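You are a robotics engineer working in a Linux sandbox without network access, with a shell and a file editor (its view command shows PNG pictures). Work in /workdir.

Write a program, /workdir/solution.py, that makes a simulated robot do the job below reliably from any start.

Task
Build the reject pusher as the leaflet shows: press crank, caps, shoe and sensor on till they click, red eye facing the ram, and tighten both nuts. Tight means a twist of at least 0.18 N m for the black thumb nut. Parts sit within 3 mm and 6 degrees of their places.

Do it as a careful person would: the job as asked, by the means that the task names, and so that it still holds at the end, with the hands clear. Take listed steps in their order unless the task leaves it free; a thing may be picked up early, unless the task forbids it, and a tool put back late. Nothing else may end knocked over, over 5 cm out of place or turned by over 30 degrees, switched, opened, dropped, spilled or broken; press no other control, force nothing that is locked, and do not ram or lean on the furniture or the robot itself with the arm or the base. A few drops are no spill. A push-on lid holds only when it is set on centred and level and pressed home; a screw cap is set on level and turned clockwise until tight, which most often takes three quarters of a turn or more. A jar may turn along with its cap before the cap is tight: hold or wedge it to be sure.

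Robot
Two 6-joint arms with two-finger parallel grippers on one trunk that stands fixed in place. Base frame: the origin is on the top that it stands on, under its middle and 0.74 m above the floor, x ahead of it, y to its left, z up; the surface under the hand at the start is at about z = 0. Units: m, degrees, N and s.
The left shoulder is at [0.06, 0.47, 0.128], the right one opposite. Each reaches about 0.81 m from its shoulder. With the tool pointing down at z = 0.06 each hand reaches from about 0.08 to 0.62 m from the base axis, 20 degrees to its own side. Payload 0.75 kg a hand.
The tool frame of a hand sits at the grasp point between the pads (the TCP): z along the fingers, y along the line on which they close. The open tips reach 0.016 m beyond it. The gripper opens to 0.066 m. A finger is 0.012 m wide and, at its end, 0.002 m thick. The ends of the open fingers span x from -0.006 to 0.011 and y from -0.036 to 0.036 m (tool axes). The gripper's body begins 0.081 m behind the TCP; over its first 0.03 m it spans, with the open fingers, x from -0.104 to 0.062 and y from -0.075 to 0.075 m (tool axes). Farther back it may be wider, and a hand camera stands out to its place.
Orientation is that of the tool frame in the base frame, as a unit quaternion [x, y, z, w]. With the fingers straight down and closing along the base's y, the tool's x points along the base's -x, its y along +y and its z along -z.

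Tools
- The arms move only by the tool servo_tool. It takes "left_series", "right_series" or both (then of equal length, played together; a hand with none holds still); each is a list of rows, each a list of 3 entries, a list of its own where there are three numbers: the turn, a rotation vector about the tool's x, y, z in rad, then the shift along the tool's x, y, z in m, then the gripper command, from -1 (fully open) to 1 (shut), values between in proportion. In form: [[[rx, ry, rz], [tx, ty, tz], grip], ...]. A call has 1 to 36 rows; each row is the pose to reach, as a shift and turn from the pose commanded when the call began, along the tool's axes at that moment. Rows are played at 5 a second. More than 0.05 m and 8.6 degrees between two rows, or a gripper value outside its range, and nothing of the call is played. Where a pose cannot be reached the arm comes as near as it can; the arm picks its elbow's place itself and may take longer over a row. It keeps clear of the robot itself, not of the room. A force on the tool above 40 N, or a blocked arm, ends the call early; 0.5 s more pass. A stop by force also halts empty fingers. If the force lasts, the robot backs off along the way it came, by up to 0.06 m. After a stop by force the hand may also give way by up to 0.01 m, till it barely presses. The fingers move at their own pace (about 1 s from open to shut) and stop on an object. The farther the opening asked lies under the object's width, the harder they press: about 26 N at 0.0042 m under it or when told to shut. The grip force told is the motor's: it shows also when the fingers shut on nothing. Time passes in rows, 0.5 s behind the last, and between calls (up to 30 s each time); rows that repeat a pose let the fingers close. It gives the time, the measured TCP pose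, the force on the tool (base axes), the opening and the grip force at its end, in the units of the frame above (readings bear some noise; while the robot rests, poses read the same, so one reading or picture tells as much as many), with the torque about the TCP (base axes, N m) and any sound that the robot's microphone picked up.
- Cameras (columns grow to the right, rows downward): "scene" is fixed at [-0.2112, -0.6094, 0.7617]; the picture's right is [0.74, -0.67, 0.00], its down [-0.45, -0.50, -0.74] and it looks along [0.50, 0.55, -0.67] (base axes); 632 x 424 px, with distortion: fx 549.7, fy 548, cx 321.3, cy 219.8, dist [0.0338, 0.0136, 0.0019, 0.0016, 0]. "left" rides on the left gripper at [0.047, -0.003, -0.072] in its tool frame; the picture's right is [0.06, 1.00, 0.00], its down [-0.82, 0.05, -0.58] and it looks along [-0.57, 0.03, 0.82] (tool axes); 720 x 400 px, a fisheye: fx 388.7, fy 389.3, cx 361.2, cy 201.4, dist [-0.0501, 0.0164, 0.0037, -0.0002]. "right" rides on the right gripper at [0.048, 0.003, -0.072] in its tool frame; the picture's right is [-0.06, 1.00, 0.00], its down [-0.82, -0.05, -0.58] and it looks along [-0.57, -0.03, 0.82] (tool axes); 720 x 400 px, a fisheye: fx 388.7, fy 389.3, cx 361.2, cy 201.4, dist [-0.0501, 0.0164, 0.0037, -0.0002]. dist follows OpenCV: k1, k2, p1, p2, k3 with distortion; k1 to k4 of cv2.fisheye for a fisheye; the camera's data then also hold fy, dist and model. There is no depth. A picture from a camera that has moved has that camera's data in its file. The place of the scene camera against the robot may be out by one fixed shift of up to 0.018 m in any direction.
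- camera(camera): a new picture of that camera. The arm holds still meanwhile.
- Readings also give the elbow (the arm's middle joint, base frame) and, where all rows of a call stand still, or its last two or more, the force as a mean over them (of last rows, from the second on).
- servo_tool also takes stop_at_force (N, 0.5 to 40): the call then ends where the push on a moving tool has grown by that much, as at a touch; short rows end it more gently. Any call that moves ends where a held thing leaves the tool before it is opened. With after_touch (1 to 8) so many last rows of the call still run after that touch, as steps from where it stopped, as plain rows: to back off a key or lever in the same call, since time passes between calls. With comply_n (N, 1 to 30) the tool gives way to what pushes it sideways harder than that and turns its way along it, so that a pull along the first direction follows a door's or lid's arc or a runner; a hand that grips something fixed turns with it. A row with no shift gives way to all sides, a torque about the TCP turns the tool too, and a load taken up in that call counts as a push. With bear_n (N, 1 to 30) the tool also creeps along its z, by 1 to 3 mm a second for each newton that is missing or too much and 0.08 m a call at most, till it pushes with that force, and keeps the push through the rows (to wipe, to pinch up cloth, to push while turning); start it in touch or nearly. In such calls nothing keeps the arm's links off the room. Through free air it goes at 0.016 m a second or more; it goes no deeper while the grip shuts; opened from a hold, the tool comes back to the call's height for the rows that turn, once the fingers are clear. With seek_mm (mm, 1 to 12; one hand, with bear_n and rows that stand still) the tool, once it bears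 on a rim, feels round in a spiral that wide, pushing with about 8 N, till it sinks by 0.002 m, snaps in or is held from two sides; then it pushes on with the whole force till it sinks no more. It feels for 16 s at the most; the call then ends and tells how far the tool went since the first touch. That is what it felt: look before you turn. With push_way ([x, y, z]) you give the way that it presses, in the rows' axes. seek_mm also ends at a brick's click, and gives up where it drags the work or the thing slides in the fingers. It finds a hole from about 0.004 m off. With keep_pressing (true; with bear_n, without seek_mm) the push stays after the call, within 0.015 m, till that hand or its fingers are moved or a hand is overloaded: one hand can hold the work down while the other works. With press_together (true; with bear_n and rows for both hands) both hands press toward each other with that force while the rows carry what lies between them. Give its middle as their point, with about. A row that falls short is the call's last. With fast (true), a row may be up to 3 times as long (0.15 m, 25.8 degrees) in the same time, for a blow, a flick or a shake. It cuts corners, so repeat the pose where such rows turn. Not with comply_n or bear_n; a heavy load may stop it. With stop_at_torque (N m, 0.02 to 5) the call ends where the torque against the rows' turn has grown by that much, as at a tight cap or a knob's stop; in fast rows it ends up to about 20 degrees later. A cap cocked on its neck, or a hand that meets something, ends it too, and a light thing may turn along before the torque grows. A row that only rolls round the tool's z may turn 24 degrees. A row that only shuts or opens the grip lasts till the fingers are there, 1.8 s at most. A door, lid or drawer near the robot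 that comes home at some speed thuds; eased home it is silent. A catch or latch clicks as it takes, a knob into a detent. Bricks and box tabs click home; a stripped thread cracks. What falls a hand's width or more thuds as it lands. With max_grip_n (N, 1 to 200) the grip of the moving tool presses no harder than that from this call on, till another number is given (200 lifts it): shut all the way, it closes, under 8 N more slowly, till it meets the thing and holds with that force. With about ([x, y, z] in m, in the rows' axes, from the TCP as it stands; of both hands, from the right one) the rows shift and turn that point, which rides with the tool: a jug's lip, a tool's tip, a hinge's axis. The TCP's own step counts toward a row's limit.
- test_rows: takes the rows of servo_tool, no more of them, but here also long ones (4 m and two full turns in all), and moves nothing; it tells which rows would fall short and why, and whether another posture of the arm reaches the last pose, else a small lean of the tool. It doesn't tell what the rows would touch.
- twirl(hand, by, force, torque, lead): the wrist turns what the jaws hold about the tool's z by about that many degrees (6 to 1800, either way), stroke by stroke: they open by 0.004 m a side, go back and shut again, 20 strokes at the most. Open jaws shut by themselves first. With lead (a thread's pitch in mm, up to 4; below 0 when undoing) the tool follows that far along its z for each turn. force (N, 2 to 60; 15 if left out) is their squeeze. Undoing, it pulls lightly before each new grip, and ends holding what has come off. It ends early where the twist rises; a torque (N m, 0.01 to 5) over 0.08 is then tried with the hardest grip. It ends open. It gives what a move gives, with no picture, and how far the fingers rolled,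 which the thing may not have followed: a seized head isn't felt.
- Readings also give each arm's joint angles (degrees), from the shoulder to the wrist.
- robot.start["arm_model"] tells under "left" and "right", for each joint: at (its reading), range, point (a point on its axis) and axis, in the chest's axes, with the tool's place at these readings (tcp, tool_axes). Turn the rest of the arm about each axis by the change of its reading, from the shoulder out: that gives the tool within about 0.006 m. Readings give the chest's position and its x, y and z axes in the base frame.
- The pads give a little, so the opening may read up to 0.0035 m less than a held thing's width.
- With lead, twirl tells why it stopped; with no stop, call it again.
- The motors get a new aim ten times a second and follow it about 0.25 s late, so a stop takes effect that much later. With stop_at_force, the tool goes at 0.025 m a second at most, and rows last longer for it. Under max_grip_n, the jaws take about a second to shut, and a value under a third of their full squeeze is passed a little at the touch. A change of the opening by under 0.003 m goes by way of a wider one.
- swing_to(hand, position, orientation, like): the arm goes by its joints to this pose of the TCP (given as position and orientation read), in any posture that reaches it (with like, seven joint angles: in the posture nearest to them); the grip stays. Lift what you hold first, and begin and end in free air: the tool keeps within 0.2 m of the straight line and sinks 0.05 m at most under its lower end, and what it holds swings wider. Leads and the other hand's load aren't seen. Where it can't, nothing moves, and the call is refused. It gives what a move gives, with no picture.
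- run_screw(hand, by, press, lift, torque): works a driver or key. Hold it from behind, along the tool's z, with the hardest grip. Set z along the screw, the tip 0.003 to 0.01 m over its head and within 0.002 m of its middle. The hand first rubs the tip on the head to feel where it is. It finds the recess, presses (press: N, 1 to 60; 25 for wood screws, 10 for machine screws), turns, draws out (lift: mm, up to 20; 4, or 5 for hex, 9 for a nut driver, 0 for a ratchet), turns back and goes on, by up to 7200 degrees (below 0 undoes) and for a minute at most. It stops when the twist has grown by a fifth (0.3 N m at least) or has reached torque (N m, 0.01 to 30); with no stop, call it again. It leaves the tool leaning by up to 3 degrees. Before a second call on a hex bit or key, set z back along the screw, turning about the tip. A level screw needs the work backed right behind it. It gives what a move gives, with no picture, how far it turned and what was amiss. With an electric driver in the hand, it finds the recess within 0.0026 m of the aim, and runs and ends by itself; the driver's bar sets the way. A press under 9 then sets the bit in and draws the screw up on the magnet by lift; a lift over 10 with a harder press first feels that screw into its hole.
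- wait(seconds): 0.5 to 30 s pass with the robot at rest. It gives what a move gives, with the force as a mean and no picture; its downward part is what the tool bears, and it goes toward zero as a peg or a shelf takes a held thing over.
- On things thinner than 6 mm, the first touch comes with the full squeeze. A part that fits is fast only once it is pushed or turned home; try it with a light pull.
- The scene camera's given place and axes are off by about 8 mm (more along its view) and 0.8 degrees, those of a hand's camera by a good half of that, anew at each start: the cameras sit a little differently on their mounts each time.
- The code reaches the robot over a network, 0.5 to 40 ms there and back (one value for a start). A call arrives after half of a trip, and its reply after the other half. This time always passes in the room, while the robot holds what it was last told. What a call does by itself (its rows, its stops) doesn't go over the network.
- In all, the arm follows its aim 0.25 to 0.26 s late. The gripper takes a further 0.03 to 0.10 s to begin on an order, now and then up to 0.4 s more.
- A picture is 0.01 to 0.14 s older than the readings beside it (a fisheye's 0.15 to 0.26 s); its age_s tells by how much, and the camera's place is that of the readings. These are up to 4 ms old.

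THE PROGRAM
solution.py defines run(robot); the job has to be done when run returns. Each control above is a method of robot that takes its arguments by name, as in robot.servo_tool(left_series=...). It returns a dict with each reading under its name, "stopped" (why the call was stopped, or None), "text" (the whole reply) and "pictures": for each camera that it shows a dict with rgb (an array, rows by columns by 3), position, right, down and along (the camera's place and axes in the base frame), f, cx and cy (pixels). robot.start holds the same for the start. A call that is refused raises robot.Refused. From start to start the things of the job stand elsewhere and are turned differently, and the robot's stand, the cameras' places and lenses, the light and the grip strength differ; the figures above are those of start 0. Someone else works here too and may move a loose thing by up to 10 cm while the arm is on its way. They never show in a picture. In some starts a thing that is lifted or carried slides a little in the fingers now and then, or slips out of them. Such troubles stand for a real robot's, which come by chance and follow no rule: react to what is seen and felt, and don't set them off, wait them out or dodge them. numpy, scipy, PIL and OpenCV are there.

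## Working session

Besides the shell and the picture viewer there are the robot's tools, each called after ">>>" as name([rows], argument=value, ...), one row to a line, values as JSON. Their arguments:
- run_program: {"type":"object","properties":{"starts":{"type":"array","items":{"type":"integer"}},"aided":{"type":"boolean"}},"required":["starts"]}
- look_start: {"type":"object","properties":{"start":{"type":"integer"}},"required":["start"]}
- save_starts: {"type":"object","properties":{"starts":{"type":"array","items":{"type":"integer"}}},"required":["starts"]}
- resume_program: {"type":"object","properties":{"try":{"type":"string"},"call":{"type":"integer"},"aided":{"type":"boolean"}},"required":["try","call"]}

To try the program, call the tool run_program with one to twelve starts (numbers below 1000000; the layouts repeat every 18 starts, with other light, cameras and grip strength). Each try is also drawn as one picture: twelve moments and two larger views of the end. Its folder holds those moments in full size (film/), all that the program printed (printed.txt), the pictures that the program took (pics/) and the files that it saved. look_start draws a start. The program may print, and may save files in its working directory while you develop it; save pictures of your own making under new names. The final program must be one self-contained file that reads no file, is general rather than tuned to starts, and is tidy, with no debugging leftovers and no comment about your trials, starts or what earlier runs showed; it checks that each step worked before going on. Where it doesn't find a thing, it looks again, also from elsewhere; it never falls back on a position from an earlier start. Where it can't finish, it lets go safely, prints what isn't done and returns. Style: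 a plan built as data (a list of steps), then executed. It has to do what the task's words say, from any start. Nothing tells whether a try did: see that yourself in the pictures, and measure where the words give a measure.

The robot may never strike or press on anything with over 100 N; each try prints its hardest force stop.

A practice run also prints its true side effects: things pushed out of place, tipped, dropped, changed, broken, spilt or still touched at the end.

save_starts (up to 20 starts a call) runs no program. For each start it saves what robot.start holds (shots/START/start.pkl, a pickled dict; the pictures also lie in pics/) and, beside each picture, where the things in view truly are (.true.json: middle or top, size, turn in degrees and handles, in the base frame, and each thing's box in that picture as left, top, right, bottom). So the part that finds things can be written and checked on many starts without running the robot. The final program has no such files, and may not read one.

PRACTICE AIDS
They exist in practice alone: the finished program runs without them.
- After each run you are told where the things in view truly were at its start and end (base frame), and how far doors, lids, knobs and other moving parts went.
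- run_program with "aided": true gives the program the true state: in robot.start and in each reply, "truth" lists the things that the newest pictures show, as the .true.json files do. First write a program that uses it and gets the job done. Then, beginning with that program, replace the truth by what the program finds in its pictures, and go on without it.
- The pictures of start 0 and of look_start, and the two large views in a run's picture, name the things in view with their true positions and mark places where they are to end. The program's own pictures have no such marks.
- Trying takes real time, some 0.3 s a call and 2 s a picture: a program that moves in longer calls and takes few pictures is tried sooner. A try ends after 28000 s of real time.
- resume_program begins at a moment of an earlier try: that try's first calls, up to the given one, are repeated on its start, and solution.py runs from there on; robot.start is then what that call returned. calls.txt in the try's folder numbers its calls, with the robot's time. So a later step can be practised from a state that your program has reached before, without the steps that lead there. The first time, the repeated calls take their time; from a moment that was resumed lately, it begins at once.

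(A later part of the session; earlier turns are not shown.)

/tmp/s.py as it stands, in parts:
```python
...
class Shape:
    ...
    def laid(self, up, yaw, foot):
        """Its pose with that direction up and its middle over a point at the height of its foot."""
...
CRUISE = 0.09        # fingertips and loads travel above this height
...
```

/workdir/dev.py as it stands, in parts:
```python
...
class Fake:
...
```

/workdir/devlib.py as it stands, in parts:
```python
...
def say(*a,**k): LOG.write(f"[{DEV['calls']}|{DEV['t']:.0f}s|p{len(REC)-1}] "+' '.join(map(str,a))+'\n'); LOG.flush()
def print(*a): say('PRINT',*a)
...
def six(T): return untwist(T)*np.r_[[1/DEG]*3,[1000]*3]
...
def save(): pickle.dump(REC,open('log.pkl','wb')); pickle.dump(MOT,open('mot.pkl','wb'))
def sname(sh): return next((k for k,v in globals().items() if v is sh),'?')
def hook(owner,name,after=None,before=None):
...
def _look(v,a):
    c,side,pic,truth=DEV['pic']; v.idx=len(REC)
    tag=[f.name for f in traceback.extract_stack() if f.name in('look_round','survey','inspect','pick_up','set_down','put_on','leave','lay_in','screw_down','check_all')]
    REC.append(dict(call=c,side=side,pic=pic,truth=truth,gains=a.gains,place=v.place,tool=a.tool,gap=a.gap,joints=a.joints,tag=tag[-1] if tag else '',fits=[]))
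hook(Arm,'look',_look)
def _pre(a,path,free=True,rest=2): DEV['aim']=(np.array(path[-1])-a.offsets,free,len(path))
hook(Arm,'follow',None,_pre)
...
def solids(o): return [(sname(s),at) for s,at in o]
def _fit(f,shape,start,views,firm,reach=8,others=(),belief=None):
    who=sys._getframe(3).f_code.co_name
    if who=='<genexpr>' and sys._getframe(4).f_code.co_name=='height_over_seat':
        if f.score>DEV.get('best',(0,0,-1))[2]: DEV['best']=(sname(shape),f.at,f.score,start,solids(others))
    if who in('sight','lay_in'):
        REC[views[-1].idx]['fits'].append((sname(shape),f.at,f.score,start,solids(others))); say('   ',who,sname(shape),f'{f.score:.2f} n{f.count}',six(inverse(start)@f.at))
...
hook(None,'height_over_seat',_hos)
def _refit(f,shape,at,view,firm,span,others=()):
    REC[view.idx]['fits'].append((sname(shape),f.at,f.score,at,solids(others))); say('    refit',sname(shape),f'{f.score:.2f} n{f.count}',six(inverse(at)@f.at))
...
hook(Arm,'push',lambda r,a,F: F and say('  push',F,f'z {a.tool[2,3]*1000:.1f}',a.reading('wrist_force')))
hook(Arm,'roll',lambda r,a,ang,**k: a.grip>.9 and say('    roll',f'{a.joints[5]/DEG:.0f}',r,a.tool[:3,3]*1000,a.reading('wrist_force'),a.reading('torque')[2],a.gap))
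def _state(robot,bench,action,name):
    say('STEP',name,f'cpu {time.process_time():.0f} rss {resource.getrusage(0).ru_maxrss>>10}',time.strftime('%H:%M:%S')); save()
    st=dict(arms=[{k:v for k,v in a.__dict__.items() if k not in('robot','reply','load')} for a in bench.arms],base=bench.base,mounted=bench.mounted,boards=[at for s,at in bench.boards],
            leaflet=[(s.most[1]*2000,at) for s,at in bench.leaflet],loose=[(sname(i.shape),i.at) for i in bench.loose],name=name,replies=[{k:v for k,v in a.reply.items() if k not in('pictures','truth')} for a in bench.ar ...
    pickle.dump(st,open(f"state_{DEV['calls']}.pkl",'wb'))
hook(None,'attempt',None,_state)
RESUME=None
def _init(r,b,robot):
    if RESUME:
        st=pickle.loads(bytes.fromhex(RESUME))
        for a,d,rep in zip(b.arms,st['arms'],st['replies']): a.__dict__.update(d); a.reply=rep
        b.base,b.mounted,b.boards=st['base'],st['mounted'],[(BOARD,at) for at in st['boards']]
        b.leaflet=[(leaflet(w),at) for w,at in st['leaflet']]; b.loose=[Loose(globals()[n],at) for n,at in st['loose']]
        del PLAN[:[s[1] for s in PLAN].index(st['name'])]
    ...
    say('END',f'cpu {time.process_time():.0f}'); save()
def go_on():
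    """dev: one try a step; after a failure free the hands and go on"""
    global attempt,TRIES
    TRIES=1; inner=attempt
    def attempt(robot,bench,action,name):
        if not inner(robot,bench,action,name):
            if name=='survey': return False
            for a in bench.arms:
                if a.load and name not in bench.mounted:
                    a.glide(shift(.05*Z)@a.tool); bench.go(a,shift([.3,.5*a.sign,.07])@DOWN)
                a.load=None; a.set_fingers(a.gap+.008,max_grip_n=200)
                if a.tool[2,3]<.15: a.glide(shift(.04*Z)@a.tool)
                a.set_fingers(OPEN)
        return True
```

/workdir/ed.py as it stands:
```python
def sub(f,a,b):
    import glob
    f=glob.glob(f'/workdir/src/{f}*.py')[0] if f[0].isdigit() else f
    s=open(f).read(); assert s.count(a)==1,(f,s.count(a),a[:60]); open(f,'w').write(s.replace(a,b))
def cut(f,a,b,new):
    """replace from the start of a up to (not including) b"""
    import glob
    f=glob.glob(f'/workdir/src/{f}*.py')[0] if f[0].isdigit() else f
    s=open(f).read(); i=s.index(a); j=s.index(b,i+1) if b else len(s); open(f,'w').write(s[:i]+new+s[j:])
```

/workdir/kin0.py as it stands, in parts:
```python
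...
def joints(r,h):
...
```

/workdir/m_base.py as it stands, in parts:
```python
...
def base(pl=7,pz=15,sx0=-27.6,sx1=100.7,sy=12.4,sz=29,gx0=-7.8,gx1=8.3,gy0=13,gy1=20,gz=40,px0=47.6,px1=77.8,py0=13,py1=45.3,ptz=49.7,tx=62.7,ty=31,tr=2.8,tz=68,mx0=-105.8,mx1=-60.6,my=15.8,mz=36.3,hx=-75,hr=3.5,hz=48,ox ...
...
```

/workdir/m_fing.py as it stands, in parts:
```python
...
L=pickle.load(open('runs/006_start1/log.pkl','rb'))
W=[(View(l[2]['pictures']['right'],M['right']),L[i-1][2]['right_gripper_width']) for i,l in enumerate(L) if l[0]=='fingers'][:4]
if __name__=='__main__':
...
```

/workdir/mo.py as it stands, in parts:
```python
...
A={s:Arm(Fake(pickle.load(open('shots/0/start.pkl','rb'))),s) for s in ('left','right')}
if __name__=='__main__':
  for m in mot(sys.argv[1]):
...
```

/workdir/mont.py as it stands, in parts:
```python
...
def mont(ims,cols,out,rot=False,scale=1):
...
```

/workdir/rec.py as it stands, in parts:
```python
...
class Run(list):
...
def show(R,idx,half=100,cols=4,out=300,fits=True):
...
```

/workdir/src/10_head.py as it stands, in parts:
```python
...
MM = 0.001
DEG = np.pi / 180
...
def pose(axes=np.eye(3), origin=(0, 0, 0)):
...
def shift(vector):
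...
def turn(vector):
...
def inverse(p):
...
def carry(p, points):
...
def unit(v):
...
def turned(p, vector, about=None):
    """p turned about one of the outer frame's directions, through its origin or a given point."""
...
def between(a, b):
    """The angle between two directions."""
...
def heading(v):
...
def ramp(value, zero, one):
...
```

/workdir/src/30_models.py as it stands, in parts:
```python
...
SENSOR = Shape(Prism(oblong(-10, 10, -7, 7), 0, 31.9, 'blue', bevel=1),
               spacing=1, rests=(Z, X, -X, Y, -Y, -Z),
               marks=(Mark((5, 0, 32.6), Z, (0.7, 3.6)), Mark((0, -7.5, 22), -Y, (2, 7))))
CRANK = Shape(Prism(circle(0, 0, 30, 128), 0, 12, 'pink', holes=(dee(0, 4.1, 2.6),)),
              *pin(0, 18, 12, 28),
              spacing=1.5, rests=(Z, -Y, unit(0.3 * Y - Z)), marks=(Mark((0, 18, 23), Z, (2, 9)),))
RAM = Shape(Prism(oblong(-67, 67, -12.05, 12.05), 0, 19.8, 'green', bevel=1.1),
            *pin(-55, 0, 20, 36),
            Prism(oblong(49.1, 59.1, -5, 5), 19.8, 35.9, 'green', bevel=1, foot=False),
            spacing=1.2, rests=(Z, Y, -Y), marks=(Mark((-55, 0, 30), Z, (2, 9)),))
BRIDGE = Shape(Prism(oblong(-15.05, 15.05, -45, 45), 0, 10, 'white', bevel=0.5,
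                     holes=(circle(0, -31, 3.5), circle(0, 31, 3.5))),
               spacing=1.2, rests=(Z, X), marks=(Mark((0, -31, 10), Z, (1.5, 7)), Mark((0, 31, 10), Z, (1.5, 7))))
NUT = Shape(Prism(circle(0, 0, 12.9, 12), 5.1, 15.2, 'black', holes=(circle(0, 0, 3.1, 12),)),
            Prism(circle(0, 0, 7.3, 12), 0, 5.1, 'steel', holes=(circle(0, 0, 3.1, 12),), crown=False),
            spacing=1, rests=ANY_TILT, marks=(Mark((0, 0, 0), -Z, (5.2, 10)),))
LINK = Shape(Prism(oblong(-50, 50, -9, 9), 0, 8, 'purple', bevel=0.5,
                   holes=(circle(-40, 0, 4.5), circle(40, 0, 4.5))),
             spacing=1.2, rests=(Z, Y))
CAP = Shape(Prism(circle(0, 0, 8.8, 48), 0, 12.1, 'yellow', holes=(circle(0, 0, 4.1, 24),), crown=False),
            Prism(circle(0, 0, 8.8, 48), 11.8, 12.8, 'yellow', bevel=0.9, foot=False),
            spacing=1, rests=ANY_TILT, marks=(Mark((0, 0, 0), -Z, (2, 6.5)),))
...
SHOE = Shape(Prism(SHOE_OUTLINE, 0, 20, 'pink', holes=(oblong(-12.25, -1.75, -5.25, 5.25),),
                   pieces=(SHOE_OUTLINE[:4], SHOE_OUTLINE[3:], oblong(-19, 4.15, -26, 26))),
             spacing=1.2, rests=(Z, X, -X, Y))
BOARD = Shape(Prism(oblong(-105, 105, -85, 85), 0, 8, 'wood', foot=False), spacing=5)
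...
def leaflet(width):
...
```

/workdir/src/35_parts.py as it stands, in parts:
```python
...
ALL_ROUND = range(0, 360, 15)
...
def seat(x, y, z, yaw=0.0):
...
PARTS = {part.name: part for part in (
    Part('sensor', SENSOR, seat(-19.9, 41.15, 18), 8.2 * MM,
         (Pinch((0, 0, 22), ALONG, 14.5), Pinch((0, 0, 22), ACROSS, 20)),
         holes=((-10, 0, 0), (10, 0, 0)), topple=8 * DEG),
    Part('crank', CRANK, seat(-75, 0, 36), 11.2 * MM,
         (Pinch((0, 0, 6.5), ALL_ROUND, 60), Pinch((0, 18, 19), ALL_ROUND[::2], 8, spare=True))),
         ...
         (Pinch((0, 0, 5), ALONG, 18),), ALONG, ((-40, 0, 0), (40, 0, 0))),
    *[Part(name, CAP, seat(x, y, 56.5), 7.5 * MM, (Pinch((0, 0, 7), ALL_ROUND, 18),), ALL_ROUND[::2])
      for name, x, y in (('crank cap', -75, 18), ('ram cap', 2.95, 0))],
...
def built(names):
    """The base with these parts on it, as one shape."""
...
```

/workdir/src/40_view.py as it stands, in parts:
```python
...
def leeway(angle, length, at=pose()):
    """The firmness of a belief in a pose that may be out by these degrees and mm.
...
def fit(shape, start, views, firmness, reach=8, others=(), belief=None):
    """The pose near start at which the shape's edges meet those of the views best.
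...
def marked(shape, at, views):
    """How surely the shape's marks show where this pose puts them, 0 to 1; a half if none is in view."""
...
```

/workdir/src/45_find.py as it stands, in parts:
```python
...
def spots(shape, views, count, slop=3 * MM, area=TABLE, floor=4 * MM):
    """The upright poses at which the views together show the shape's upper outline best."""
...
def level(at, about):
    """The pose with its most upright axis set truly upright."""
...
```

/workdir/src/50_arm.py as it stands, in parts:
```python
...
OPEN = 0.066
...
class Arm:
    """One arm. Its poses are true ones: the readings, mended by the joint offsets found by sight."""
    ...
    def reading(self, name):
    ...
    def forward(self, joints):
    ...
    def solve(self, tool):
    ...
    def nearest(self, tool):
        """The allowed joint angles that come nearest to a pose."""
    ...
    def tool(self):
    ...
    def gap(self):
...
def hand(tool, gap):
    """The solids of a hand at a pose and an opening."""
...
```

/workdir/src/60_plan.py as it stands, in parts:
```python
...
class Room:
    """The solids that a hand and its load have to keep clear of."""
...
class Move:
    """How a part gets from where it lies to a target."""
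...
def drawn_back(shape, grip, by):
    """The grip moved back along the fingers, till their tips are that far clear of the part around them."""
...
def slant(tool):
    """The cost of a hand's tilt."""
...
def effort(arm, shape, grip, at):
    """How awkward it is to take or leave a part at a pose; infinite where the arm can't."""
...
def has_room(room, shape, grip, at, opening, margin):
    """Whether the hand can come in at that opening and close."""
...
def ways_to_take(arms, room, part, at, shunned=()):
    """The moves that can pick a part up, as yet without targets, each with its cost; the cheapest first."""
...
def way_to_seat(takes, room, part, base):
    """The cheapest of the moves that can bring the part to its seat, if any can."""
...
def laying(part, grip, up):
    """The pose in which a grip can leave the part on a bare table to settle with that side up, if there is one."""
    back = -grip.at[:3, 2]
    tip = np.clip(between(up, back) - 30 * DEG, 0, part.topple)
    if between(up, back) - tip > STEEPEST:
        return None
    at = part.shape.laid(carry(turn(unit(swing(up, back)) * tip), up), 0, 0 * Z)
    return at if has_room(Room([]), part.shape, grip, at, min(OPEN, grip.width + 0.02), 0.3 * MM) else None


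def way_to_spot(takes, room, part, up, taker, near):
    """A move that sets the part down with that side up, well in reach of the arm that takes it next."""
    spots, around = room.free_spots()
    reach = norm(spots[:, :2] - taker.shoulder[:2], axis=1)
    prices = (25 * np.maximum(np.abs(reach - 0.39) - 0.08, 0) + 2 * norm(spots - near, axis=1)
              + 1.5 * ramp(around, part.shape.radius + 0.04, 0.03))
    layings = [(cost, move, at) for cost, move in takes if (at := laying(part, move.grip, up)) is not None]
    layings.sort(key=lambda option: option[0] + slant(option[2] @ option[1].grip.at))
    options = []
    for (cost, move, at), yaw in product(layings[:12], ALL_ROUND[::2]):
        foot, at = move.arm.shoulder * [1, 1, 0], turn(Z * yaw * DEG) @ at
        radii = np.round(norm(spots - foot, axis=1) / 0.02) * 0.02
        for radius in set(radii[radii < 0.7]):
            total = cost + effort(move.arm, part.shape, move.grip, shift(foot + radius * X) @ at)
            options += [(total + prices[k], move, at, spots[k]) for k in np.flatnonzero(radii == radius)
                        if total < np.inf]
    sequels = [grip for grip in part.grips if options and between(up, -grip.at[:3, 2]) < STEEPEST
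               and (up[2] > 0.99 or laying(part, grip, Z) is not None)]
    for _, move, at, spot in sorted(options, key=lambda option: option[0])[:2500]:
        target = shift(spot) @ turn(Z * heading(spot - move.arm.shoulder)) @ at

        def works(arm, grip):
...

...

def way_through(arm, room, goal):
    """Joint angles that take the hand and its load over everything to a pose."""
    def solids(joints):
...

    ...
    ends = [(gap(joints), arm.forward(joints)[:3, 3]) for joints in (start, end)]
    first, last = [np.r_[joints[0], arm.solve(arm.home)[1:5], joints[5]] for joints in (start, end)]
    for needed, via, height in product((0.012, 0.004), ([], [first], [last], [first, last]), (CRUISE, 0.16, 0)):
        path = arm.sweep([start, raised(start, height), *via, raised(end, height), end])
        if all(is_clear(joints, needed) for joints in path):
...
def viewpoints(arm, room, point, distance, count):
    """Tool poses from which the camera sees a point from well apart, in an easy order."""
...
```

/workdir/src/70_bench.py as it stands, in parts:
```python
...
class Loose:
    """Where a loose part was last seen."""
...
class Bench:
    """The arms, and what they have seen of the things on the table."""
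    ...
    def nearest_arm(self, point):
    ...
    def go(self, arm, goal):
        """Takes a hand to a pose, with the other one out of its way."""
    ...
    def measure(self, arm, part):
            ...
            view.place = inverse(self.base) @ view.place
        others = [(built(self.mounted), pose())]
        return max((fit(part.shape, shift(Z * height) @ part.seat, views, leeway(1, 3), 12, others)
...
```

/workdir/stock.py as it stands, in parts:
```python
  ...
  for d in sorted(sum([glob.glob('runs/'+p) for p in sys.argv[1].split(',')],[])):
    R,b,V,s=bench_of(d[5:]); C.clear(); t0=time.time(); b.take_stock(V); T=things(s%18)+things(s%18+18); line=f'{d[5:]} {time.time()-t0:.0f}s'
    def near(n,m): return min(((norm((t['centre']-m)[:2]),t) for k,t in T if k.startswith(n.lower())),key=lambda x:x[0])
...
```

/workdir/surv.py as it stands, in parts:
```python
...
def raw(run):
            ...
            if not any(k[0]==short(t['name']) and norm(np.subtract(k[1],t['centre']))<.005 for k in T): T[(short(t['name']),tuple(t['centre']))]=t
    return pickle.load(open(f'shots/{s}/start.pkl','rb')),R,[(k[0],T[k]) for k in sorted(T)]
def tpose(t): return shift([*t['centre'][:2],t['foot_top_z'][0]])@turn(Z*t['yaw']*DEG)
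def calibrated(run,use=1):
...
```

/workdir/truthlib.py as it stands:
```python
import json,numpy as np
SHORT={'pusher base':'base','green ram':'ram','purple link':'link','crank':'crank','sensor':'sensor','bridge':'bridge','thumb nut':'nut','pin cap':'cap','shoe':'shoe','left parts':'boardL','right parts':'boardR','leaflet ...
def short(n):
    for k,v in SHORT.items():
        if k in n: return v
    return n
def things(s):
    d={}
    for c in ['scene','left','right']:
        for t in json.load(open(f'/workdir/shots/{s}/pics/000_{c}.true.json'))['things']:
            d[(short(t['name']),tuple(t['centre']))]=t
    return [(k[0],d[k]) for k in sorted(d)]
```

```bash
cd /workdir && python - <<'E'
from ed import *
cut('70',"        others = [(built(self.mounted), pose())]",None,'''        guesses = [shift(Z * height) @ part.seat @ turn(Z * yaw * DEG)
                   for height in np.arange(0, part.entry, 4 * MM) for yaw in {0, 180} - set(part.twins[1:])]
        return max((fit(part.shape, at, views, leeway(1, 3), 12, [(built(self.mounted), pose())]) for at in guesses),
                   key=lambda found: found.score * (1 + marked(part.shape, found.at, views)))


''')
D='/workdir/devlib.py'
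sub(D,"'leave','lay_in','screw_down','check_all'","'confirm','lay_in','screw_down'")
sub(D,"def _pre(a,path,free=True,rest=2)","def _pre(a,path,free=True)")
cut(D,"def _fit(","def _refit",'''def _meas(f,b,a,part):
    for r in REC[-2:]: r['fits'].append((sname(part.shape),r['fits'][0][1]@f.at,f.score,None,[]))
    say('  SEAT',part.name,f'score {f.score:.2f} n{f.count}',six(inverse(part.seat)@f.at),'clicked',a.clicked)
hook(Bench,'measure',_meas)
''')
sub(D,"def _refit(f,shape,at,view,firm,span,others=()):","def _refit(f,shape,at,view,firm,span,others=(),if_moved=None):")
sub(D,"def sname(sh): return next((k for k,v in globals().items() if v is sh),'?')","def sname(sh): return next((k for k,v in globals().items() if v is sh),'BASE' if sh.paint=='plate' else '?')")
cut(D,"hook(Arm,'roll'","def _state",'''hook(Arm,'roll',lambda r,a,by,**k: a.grip>.9 and say('    roll',f'{by/DEG:.0f} to {a.joints[5]/DEG:.0f}',a.tool[:3,3]*1000,a.reading('wrist_force'),a.reading('torque')[2],a.gap))
hook(Arm,'settle',lambda r,a,g,w,*k: r or say('    UNSETTLED',six(inverse(g)@a.tool)))
''')
sub(D,"hook(None,'attempt',None,_state)","hook(None,'attempt',None,_state)\nhook(None,'free_hands',None,lambda b:(say('free_hands'),save()))")
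sub(D,"        b.base,b.mounted,b.boards=st['base'],st['mounted'],","        b.stale=False; b.base,b.mounted,b.boards=st['base'],tuple(st['mounted']),")
cut(D,"def go_on",None,"")
E
cat > sim.py <<'E'
# offline check of the planner on the true layouts (tilted parts as identified in runs)
from dev import *
from truthlib import things
import os
SH=dict(sensor=SENSOR,crank=CRANK,ram=RAM,bridge=BRIDGE,nut=NUT,link=LINK,cap=CAP,shoe=SHOE)
def tpose(t): return shift([*t['centre'][:2],max(0,t['foot_top_z'][0])])@turn(Z*t['yaw']*DEG)
def teleport(self,path,free=True): self.joints=np.array(path[-1]); self.rows=getattr(self,'rows',0)+len(path)
Arm.follow=teleport
def box_mid(sh,at): P=carry(at,sh.points); return (P.min(0)+P.max(0))/2
def seen(s):
    for f in glob.glob('runs/0[2-9]*/log.pkl')+glob.glob('runs/019*/log.pkl'):
        if int(re.findall(r'start(\d+)',f)[0])%18==s%18:
            for r in pickle.load(open(f,'rb')):
                if 'ident' in r and r['fits'][0][2]>.55: yield r['fits'][0][:2]
def bench_of(s,rng=None):
    b=Bench(Fake(pickle.load(open(f'shots/{s}/start.pkl','rb')))); T=things(s); T=T if len(T)==14 else things(s+18); S=list(seen(s))
    for n,t in T:
        at=tpose(t)
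        if n=='base': b.base=at
        elif n=='leaflet': b.leaflet=[(leaflet(436),at@turn(Z*90*DEG)@shift([-.0965,0,0]))]
        elif n.startswith('board'): b.boards.append((BOARD,at))
        else:
            sh=SH[n]; real=[a for k,a in S if k==n.upper() and norm(box_mid(sh,a)-t['centre'])<.015 and abs(between(a[:3,2],Z)/DEG-t['tilt'])<6]
            if real: at=shift(t['centre']-box_mid(sh,real[0]))@real[0]
            else:
                up=Z if t['tilt']<40 else carry(turn(X*t['tilt']*DEG*(-1 if n=='ram' else 1)),Z)
                at=sh.laid(up,t['yaw']*DEG,at[:3,3]+Z*(.008 if 0<t['tilt']<40 else 0))
            if rng: at=shift(rng.normal(0,[1.5,1.5,.7])*MM)@turned(at,rng.normal(0,1,3)*DEG*(1 if t['tilt'] else Z))
            b.loose.append(Loose(sh,at))
    for a in b.arms: a.joints=a.solve(a.home); a.reply=dict(a.reply)
    return b
def setgap(a,g): a.reply[a.side+'_gripper_width']=min(OPEN,g)
def tl(T): return round(between(T[:3,2],-Z)/DEG)
if __name__=='__main__':
  rng=np.random.default_rng(int(sys.argv[2])) if len(sys.argv)>2 else None
  for s in eval(sys.argv[1]):
    b=bench_of(s,rng); line=f'{s}:'; t0=time.time()
    for part in PARTS.values():
        goal=(b.base@part.seat)[:3,3]; item=min((i for i in b.loose if i.shape is part.shape),key=lambda i:norm(i.at[:3,3]-goal)); line+=' | '+part.name.split()[-1]
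        try:
          for k in range(4):
            mid=carry(item.at,part.shape.middle); a=b.nearest_arm(mid); V=viewpoints(a,b.room(),mid,.135+.6*part.shape.radius,3)
            for v in V: b.go(a,v)
            R=[unit(mid-(v@a.mount)[:3,3]) for v in V]; spread=max([between(p,q) for p in R for q in R],default=0)/DEG
            if spread<40: line+=f' (v{len(V)} {spread:.0f})'
            room=b.room(item); takes=ways_to_take(b.arms,room,part,item.at); m=way_to_seat(takes,room,part,b.base)
            for up in [up for up in part.shape.rests if up[2] > 0.99 or abs(up[2]) < 0.01]: m=m or way_to_spot(takes,room,part,up,b.nearest_arm(goal),item.at[:3,3])
            if not m: line+=f' NONE({len(takes)})'; break
            a=m.arm; line+=f' {a.side[0].upper()}'+(f'{tl(item.at@m.grip.at)}/{tl(m.target@m.grip.at)}' if m.grip.lean else '')+('' if m.seat is not None else f'w{m.grip.width*1000:.0f}>{m.target[:2,3]}t{180-tl(m.target)}')
            b.go(a,item.at@drawn_back(part.shape,m.grip,.025)); b.loose.remove(item); a.load=(part.shape,inverse(m.grip.at)); setgap(a,m.grip.width); a.joints=a.nearest(shift(.024*Z)@item.at@m.grip.at)
            b.go(a,shift(Z*(.022 if m.seat is None else max(CRUISE-part.seat[2,3],part.entry+.02)))@m.target@m.grip.at)
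            a.load=None; a.joints=a.nearest(shift(Z*.03*(m.seat is not None))@m.target@drawn_back(part.shape,m.grip,.018)); setgap(a,OPEN)
            if m.seat is not None:
                mid=carry(m.target,part.shape.middle); V=viewpoints(a,b.room(),mid,.14+.6*part.shape.radius,2)
                for v in V: b.go(a,v)
                R=[unit(mid-(v@a.mount)[:3,3]) for v in V]; spread=max([between(p,q) for p in R for q in R],default=0)/DEG
                if spread<35: line+=f' (m{len(V)} {spread:.0f})'
                break
            item=Loose(part.shape,part.shape.laid(Z,0,0*Z)); at=level(m.target,carry(m.target,part.shape.middle)); item.at=shift(-Z*carry(at,part.shape.points)[:,2].min())@at; b.loose.append(item)
        except Setback as e: line+=' ERR '+str(e); a.load=None; a.joints=a.solve(a.home)
        if item in b.loose: b.loose.remove(item)
        b.mounted+=(part.name,)
    print(re.sub(r' \| \w+ [LR](?= \||$)','',line),f'{time.time()-t0:.0f}s',sum(a.rows for a in b.arms)/5,flush=True)
E
(python sim.py "range(9)" > /tmp/a.txt 2>&1 &  python sim.py "range(9,18)" > /tmp/b.txt 2>&1; wait); cat /tmp/a.txt /tmp/b.txt
```

```text
0: | cap R15/15 | cap R15/15 12s 291.8
1: | nut R6/0w26>[ 0.39 -0.4 ]t90 R33/45w26>[ 0.38 -0.4 ]t15 R | shoe R15/15w27>[ 0.41 -0.37]t0 R 14s 341.8
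2: | crank L ERR the left arm has no free way | nut R15/15w26>[ 0.39 -0.42]t0 R 10s 307.8
3: | crank L15/15 | nut R3/30w26>[ 0.34 -0.12]t15 R | cap R15/15 | cap R15/15 13s 289.6
4: 11s 299.2
5: | crank L15/15 | cap R35/33w18>[0.16 0.05]t20 L 12s 309.2
6: | sensor L0/0w14>[0.43 0.3 ]t90 L37/45w14>[0.44 0.3 ]t8 L15/15 | cap R30/30 | cap R15/15 9s 350.0
7: | crank L15/15 10s 280.8
8: 11s 282.2
9: | sensor L30/30 | ram L11/15 | bridge R22/30 | nut Rw26>[0.09 0.07]t0 L | nut R15/15w26>[0.09 0.07]t0 L | cap NONE(6) | shoe R9/15 14s 323.4
10: | cap R15/15 | cap R15/15 8s 286.8
11: | sensor L15/15 | cap R15/15 7s 285.6
12: | crank L15/15 | bridge R30/30 | nut Rw26>[0.09 0.1 ]t0 L | nut R15/15w26>[0.09 0.1 ]t0 L | shoe R15/15 14s 343.4
13: | ram L15/15 | nut R15/15w26>[ 0.39 -0.42]t0 R | cap R15/15 12s 334.4
14: | ram Lw24>[ 0.14 -0.05]t0 R 12s 295.0
15: | sensor L15/15 | ram R24/33w8>[ 0.05 -0.15]t20 ERR the right arm has no free way | shoe R15/15 11s 291.8
16: | sensor L15/15 | crank L15/15w60>[ 0.29 -0.08]t0 R | nut R15/15w26>[0.29 0.08]t0 L | shoe R18/15 14s 358.4
17: | crank L15/15 | ram L15/15 | nut R15/15w26>[ 0.09 -0.15]t0 R | nut R15/15w26>[ 0.38 -0.43]t0 R | cap L15/15 14s 337.8
```

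```bash
cd /workdir && cat > dbg.py <<'E'
from sim import *
import dev
def names(room,shape,at):
    out=[]
    for sh,into,_ in room.solids:
        g=Room([(sh,inverse(into))]).gap(shape,at)
        if g<.012: out.append((next((k for k,v in vars(dev).items() if v is sh),'leaflet'),round(g*1000)))
    return out
def why(a,room,goal):
    for nm,j in(('start',a.joints),('end',a.nearest(goal))):
        T=a.forward(j); print(nm,(j/DEG).round(),T[:3,3],norm(T[:3,3]-goal[:3,3]))
        for h in(0,.02,.04,.07,.1):
            U=a.forward(a.nearest(shift(h*Z)@T)); print('   ',h,[names(room,*s) for s in hand(U,a.gap)+([(a.load[0],U@a.load[1])] if a.load else [])])
_w=dev.way_through
def w(a,room,goal):
    try: return _w(a,room,goal)
    except Setback: why(a,room,goal); raise
dev.way_through=w
__name__='__main__'; exec(open('sim.py').read().split("if __name__=='__main__':")[1].replace('\n  ','\n'))
E
python dbg.py "[2,15]"; python - <<'E'
from sim import *
b=bench_of(9); part=PARTS['crank cap']; item=[i for i in b.loose if i.shape is CAP and i.at[2,2]<.5][0]; print(item.at)
for c,m in ways_to_take(b.arms,b.room(item),part,item.at): print(round(c,2),m.arm.side,m.grip.lean/DEG,-m.grip.at[:3,2],tl(item.at@m.grip.at),[laying(part,m.grip,u) is not None for u in(Z,X)])
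from rec import *
R=Run('020_start9'); R2=Run('020_start15'); mont(show(R,[115,116,117],90,3,330)+show(R2,[52,53,54],190,3,330),3,'v/a.png')
E
```

```text
start [  6. -18. 137.   0.  61. 111.] [0.29 0.5  0.09] 0.02037881689893234
    0 [[], [], []]
    0.02 [[], [], []]
    0.04 [[], [], []]
    0.07 [[], [], []]
    0.1 [[], [], []]
end [   6.  -17.  140.    0.   57. -139.] [0.28 0.5  0.07] 1.3092278833360675e-16
    0 [[], [], [('MAST', 11), ('ARM_FOOT', 11), ('ARM_FOOT', 11), ('leaflet', 11), ('BOARD', 11), ('BOARD', 11), ('BASE', 11), ('MOTOR', 11), ('SENSOR', 11), ('BRIDGE', 11), ('CAP', 11), ('CAP', 11), ('CRANK', 11), ('LINK', 11), ('NUT', 11), ('NUT', 11), ('RAM', 11), ('SHOE', 11)]]
    0.02 [[], [], [('MAST', 10), ('ARM_FOOT', 10), ('ARM_FOOT', 10), ('leaflet', 10), ('BOARD', 10), ('BOARD', 10), ('BASE', 10), ('MOTOR', 10), ('SENSOR', 10), ('BRIDGE', 10), ('CAP', 10), ('CAP', 10), ('CRANK', 10), ('LINK', 10), ('NUT', 10), ('NUT', 10), ('RAM', 10), ('SHOE', 10)]]
    0.04 [[], [], [('MAST', 10), ('ARM_FOOT', 10), ('ARM_FOOT', 10), ('leaflet', 10), ('BOARD', 10), ('BOARD', 10), ('BASE', 10), ('MOTOR', 10), ('SENSOR', 10), ('BRIDGE', 10), ('CAP', 10), ('CAP', 10), ('CRANK', 10), ('LINK', 10), ('NUT', 10), ('NUT', 10), ('RAM', 10), ('SHOE', 10)]]
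    0.07 [[], [], [('MAST', 9), ('ARM_FOOT', 9), ('ARM_FOOT', 9), ('leaflet', 9), ('BOARD', 9), ('BOARD', 9), ('BASE', 9), ('MOTOR', 9), ('SENSOR', 9), ('BRIDGE', 9), ('CAP', 9), ('CAP', 9), ('CRANK', 9), ('LINK', 9), ('NUT', 9), ('NUT', 9), ('RAM', 9), ('SHOE', 9)]]
    0.1 [[], [], [('MAST', 8), ('ARM_FOOT', 8), ('ARM_FOOT', 8), ('leaflet', 8), ('BOARD', 8), ('BOARD', 8), ('BASE', 8), ('MOTOR', 8), ('SENSOR', 8), ('BRIDGE', 8), ('CAP', 8), ('CAP', 8), ('CRANK', 8), ('LINK', 8), ('NUT', 8), ('NUT', 8), ('RAM', 8), ('SHOE', 8)]]
2: | crank L ERR the left arm has no free way | nut R15/15w26>[ 0.39 -0.42]t0 R 13s 307.8
start [85. 38. 70.  2. 48. -5.] [0.11 0.13 0.06] 0.3327426993226342
    0 [[], [], [], []]
    0.02 [[], [], [], []]
    0.04 [[], [], [], []]
    0.07 [[], [], [], []]
    0.1 [[], [], [], []]
end [111.  11. 117. -20.  80. -30.] [ 0.03 -0.19  0.06] 5.898059818321144e-17
    0 [[], [], [], []]
    0.02 [[], [], [], []]
    0.04 [[], [], [], []]
    0.07 [[], [], [], []]
    0.1 [[], [], [], []]
15: | sensor L15/15 | ram R24/33w8>[ 0.05 -0.15]t20 ERR the right arm has no free way | shoe R15/15 9s 291.8
[[-0.2  -0.93 -0.3   0.25]
 [-0.08  0.32 -0.94 -0.34]
 [ 0.98 -0.16 -0.14  0.01]
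 [ 0.    0.    0.    1.  ]]
0.74 right 90.0 [ 0.97 -0.26  0.  ] 10 [False, False]
0.85 right 90.0 [ 0.97 -0.26  0.  ] 10 [False, False]
1.51 right 90.0 [ 0.97 -0.26  0.  ] 10 [False, False]
1.62 right 90.0 [ 0.97 -0.26  0.  ] 10 [False, False]
1.98 right 75.0 [ 0.93 -0.25  0.26] 24 [False, False]
2.76 right 75.0 [ 0.93 -0.25  0.26] 24 [False, False]
```

View /workdir/v/a.png

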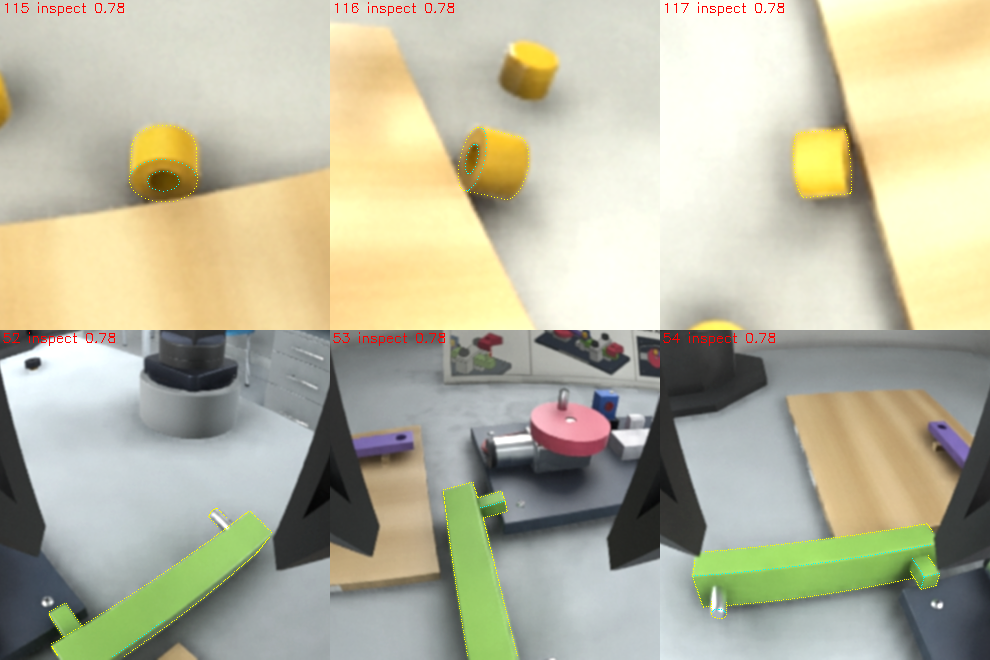

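```bash
cd /workdir && python - <<'E'
from ed import *
sub('60','''    back = -grip.at[:3, 2]
''','''    back = -grip.at[:3, 2]
    up = max((carry(turn(Z * twin * DEG), up) for twin in part.twins), key=back.dot)
''')
sub('35',"ALL_ROUND, 18),), ALL_ROUND[::2])","ALL_ROUND, 18),), ALL_ROUND)")
sub('60','''              + 1.5 * ramp(around, part.shape.radius + 0.04, 0.03))''','''              + 1.5 * ramp(around, part.shape.radius + 0.04, 0.03) + ramp(spots[:, 0], 0.14, 0.06))''')
cut('60',"    sequels = [","    for _, move, at, spot",'''    sequels = [grip for grip in part.grips if options and (up[2] > 0.99 or laying(part, grip, Z) is not None)]
''')
cut('60',"    first, last = [np.r_[joints[0], arm.solve(arm.home)","        path = arm.sweep",'''    home = arm.solve(arm.home)
    first, last = [np.r_[joints[0], home[1:5], joints[5]] for joints in (start, end)]
    detours = [], [first], [last], [first, last], [first, np.r_[home[:5], start[5]], np.r_[home[:5], end[5]], last]
    for needed, via, height in product((0.012, 0.004), detours, (CRUISE, 0.16, 0)):
''')
E
(python dbg.py "[1,2,3,9]" > /tmp/a.txt 2>&1 &  python dbg.py "[5,6,12,15,16]" > /tmp/b.txt 2>&1; wait); cat /tmp/a.txt /tmp/b.txt | cut -c1-250
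```

```text
1: | nut R6/0w26>[ 0.39 -0.4 ]t90 R33/45w26>[ 0.38 -0.4 ]t15 R | shoe R15/15w27>[ 0.41 -0.37]t0 R 14s 341.8
start [  6. -18. 137.   0.  61. 111.] [0.29 0.5  0.09] 0.02037881689893234
    0 [[], [], []]
    0.02 [[], [], []]
    0.04 [[], [], []]
    0.07 [[], [], []]
    0.1 [[], [], []]
end [   6.  -17.  140.    0.   57. -139.] [0.28 0.5  0.07] 1.3092278833360675e-16
    0 [[], [], [('MAST', 11), ('ARM_FOOT', 11), ('ARM_FOOT', 11), ('leaflet', 11), ('BOARD', 11), ('BOARD', 11), ('BASE', 11), ('MOTOR', 11), ('SENSOR', 11), ('BRIDGE', 11), ('CAP', 11), ('CAP', 11), ('CRANK', 11), ('LINK', 11), ('NUT', 11), ('NUT', 
    0.02 [[], [], [('MAST', 10), ('ARM_FOOT', 10), ('ARM_FOOT', 10), ('leaflet', 10), ('BOARD', 10), ('BOARD', 10), ('BASE', 10), ('MOTOR', 10), ('SENSOR', 10), ('BRIDGE', 10), ('CAP', 10), ('CAP', 10), ('CRANK', 10), ('LINK', 10), ('NUT', 10), ('NUT
    0.04 [[], [], [('MAST', 10), ('ARM_FOOT', 10), ('ARM_FOOT', 10), ('leaflet', 10), ('BOARD', 10), ('BOARD', 10), ('BASE', 10), ('MOTOR', 10), ('SENSOR', 10), ('BRIDGE', 10), ('CAP', 10), ('CAP', 10), ('CRANK', 10), ('LINK', 10), ('NUT', 10), ('NUT
    0.07 [[], [], [('MAST', 9), ('ARM_FOOT', 9), ('ARM_FOOT', 9), ('leaflet', 9), ('BOARD', 9), ('BOARD', 9), ('BASE', 9), ('MOTOR', 9), ('SENSOR', 9), ('BRIDGE', 9), ('CAP', 9), ('CAP', 9), ('CRANK', 9), ('LINK', 9), ('NUT', 9), ('NUT', 9), ('RAM', 
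    0.1 [[], [], [('MAST', 8), ('ARM_FOOT', 8), ('ARM_FOOT', 8), ('leaflet', 8), ('BOARD', 8), ('BOARD', 8), ('BASE', 8), ('MOTOR', 8), ('SENSOR', 8), ('BRIDGE', 8), ('CAP', 8), ('CAP', 8), ('CRANK', 8), ('LINK', 8), ('NUT', 8), ('NUT', 8), ('RAM', 8
2: | crank L ERR the left arm has no free way | nut R15/15w26>[ 0.39 -0.42]t0 R 10s 298.0
3: | crank L15/15 | nut R3/30w26>[ 0.34 -0.12]t15 R | cap R15/15 | cap R15/15 15s 289.6
9: | sensor L30/30 | ram L11/15 | bridge R22/30 | nut Rw26>[0.14 0.1 ]t0 L | nut R15/15w26>[0.16 0.13]t0 L | cap R10/0w18>[0.14 0.1 ]t90 L15/55w18>[0.16 0.13]t20 L | shoe R9/15 20s 390.0
5: | crank L15/15 | cap R35/33w18>[0.16 0.05]t20 L 16s 309.6
6: | sensor L0/0w14>[0.43 0.3 ]t90 L37/45w14>[0.44 0.3 ]t8 L15/15 | cap R30/30 | cap R15/15 9s 350.0
12: | crank L15/15 | bridge R30/30 | nut Rw26>[0.11 0.1 ]t0 L | nut R15/15w26>[0.14 0.12]t0 L | shoe R15/15 13s 338.8
15: | sensor L15/15 | ram R24/33w8>[ 0.12 -0.1 ]t20 L | shoe R15/15 11s 327.0
16: | sensor L15/15 | crank L15/15w60>[ 0.29 -0.08]t0 R | nut R15/15w26>[0.29 0.08]t0 L | shoe R18/15 15s 359.2
```

```bash
cd /workdir && python - <<'E'
from ed import *
cut('60',"    sequels = [","def way_through",'''    sequels = [grip for grip in part.grips * bool(options)
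               if up[2] > 0.99 or (at := laying(part, grip, Z)) is not None and slant(at @ grip.at) < 3.5]
    for _, move, at, spot in sorted(options, key=lambda option: option[0])[:2500]:
        target = shift(spot) @ turn(Z * heading(spot - move.arm.shoulder)) @ at

        def works(arm, grip, most):
            return (effort(arm, part.shape, grip, target) < most
                    and has_room(room, part.shape, grip, target, min(OPEN, grip.width + 0.02), 0.3 * MM))

        if (room.gap(part.shape, shift(0.012 * Z) @ target) > 0.011 and works(move.arm, move.grip, np.inf)
                and any(works(taker, grip, 3.8) for grip in sequels)):
            return Move(move.arm, move.grip, move.opening, target)
    return None


''')
sub('60',"    detours = [], [first], [last], [first, last], [first, np.r_[home[:5], start[5]], np.r_[home[:5], end[5]], last]\n",
'''    at_home = [np.r_[home[:5], joints[5]] for joints in (start, end)]
    detours = [], [first], [last], [first, last], at_home, [first, *at_home], [*at_home, last]
''')
E
(python dbg.py "[2,1,9]" > /tmp/a.txt 2>&1; python sim.py "range(18)" 1 >>/tmp/a.txt 2>&1 ) & (python idt.py '020*,019*' > /tmp/b.txt 2>&1); wait; cat /tmp/a.txt | cut -c1-250; awk '{print $1,$3,$4,$5,$7,$9}' /tmp/b.txt | sed 's/_start/:/' | paste - - - | cut -c1-150
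```

```text
2: | nut R15/15w26>[ 0.39 -0.42]t0 R 15s 313.0
1: | nut R6/0w26>[ 0.39 -0.4 ]t90 R33/45w26>[ 0.38 -0.4 ]t15 R | shoe R15/15w27>[ 0.41 -0.37]t0 R 17s 341.8
9: | sensor L30/30 | ram L11/15 | bridge R22/30 | nut Rw26>[0.14 0.1 ]t0 L | nut R15/15w26>[0.16 0.13]t0 L | cap R10/0w18>[0.13 0.1 ]t90 L0/0w18>[0.16 0.13]t90 L30/40w18>[0.16 0.13]t20 L | shoe R9/15 28s 415.0
0: | cap R15/15 | cap R15/15 11s 287.8
1: | nut R7/0w26>[ 0.39 -0.4 ]t90 R33/45w26>[ 0.38 -0.4 ]t15 R | shoe R15/15w27>[ 0.41 -0.37]t0 R 15s 339.2
2: | nut R15/15w26>[ 0.39 -0.42]t0 R 15s 311.4
3: | crank L15/15 | nut R3/30w26>[ 0.34 -0.12]t15 R | cap R15/15 | cap R15/15 15s 286.0
4: 16s 296.4
5: | crank L15/15 | nut R15/15w26>[ 0.46 -0.25]t0 R | cap R29/40w18>[0.16 0.05]t20 L 13s 319.6
6: | sensor L1/0w14>[0.43 0.3 ]t90 L37/45w14>[0.44 0.3 ]t8 L15/15 | cap R30/30 | cap R15/15 12s 346.0
7: | crank L15/15 14s 280.4
8: 10s 279.2
9: | sensor L30/30 | ram L11/15 | bridge R21/30 | nut Rw26>[0.14 0.1 ]t0 L | nut R15/15w26>[0.16 0.13]t0 L | cap R11/0w18>[0.13 0.1 ]t90 L0/0w18>[0.16 0.13]t90 L30/40w18>[0.16 0.13]t20 L | shoe R10/15 21s 414.8
10: | cap R15/15 | cap R15/15 10s 286.0
11: | sensor L15/15 | cap R15/15 10s 288.0
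12: | crank L14/15 | bridge NONE(0) | nut Rw26>[0.11 0.1 ]t0 L | nut R15/15w26>[0.14 0.12]t0 L | shoe R15/15 13s 322.2
13: | ram L15/15 | nut R15/15w26>[ 0.39 -0.42]t0 R | cap R15/15 11s 335.0
14: | ram Lw24>[ 0.14 -0.05]t0 R 10s 292.4
15: | ram R25/33w8>[ 0.12 -0.1 ]t20 L | shoe R15/15 10s 318.8
16: | sensor L15/15 | crank L15/15w60>[ 0.29 -0.08]t0 R | nut R15/15w26>[0.29 0.08]t0 L | shoe R18/15 14s 361.2
17: | crank L15/15 | ram L15/15 | nut R15/15w26>[ 0.39 -0.43]t0 R | nut R15/15w26>[ 0.38 -0.43]t0 R | cap L15/15 13s 339.8
020:1 SENSOR 0.81 m0.94 0/0 -62.0/-61.0	020:1 CRANK 0.69 m0.52 0/0 -120.3/-120.0	020:1 RAM 0.78 m0.82 5/5 128.1/128.0
020:1 BRIDGE 0.89 m0.97 0/0 -36.5/143.0	020:1 NUT 0.77 m0.50 0/0 -36.6/83.0	020:1 NUT 0.88 m0.89 90/90 7.3/5.0
020:1 NUT 0.74 m0.77 90/90 179.8/-90.0	020:1 LINK 0.72 m0.50 0/0 -97.5/-98.0	020:1 CAP 0.75 m0.50 2/0 46.3/40.0
020:1 CAP 0.76 m0.50 0/0 -54.5/20.0	020:1 SHOE 0.80 m0.50 0/0 134.5/134.0	020:15 SENSOR 1.00 m0.95 0/0 2.1/3.0
020:15 CRANK 0.87 m0.66 1/0 -140.4/-140.0	020:15 RAM 0.78 m0.85 77/77 -1.4/-2.0	020:16 SENSOR 0.87 m0.95 0/0 153.2/154.0
020:16 CRANK 0.78 m0.63 0/0 94.7/95.0	020:16 CRANK 0.80 m0.75 0/0 -17.2/-30.0	020:16 RAM 0.68 m0.51 0/0 17.1/18.0
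020:16 BRIDGE 0.83 m0.96 27/26 -0.7/180.0	020:16 NUT 0.80 m0.50 0/0 1.6/-118.0	020:16 NUT 0.85 m0.50 0/0 -126.8/82.0
020:16 NUT 0.89 m0.50 0/0 -123.8/-94.0	020:16 LINK 0.85 m0.50 0/0 89.5/-90.0	020:16 CAP 0.81 m0.50 0/0 38.6/-66.0
020:16 CAP 0.87 m0.50 1/0 91.3/152.0	020:16 SHOE 0.84 m0.50 13/13 -78.6/-78.0	020:5 SENSOR 1.02 m0.95 0/0 0.6/1.0
020:5 CRANK 0.73 m0.77 0/0 -76.9/-77.0	020:5 RAM 0.74 m0.63 6/6 64.5/64.0	020:5 BRIDGE 1.09 m0.97 0/0 -153.2/26.0
020:5 NUT 0.88 m0.50 0/0 -11.3/-42.0	020:5 NUT 0.91 m0.50 0/0 -163.8/-74.0	020:5 LINK 0.76 m0.50 0/0 -93.0/-93.0
020:5 CAP 0.61 m0.50 90/86 66.7/161.0	020:5 CAP 0.87 m0.50 2/0 179.4/84.0	020:5 SHOE 0.82 m0.50 0/0 -165.3/-166.0
020:6 SENSOR 0.77 m0.85 90/90 -113.2/-12.0	020:6 SENSOR 0.85 m0.89 90/90 -96.6/1.0	020:6 SENSOR 0.79 m0.95 0/0 88.1/89.0
020:6 CRANK 0.96 m0.94 0/0 -117.4/-116.0	020:6 RAM 0.84 m0.92 7/7 -119.6/-119.0	020:6 BRIDGE 1.14 m0.97 0/0 -8.9/-8.0
020:6 NUT 0.84 m0.50 0/0 -7.9/53.0	020:6 NUT 0.81 m0.50 0/0 -149.2/-149.0	020:6 LINK 0.82 m0.50 0/0 -90.5/-90.0
020:6 CAP 0.68 m0.50 2/0 -86.4/179.0	020:6 SHOE 0.78 m0.50 0/0 143.5/144.0	020:9 SENSOR 0.79 m0.94 0/0 -112.9/-113.0
020:9 CRANK 0.91 m0.88 0/0 -84.4/-84.0	020:9 RAM 0.63 m0.55 5/4 159.9/160.0	020:9 BRIDGE 1.03 m0.97 8/8 1.9/2.0
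020:9 NUT 0.82 m0.50 0/0 159.2/-49.0	020:9 NUT 0.82 m0.50 0/0 30.8/31.0	020:9 NUT 0.86 m0.50 0/0 7.8/8.0
020:9 LINK 0.80 m0.50 0/0 -89.8/-90.0	020:9 CAP 0.82 m0.89 98/98 -134.5/171.0	020:9 CAP 0.72 m0.87 90/88 90.3/178.0
020:9 SHOE 0.86 m0.50 9/8 140.8/141.0		
```

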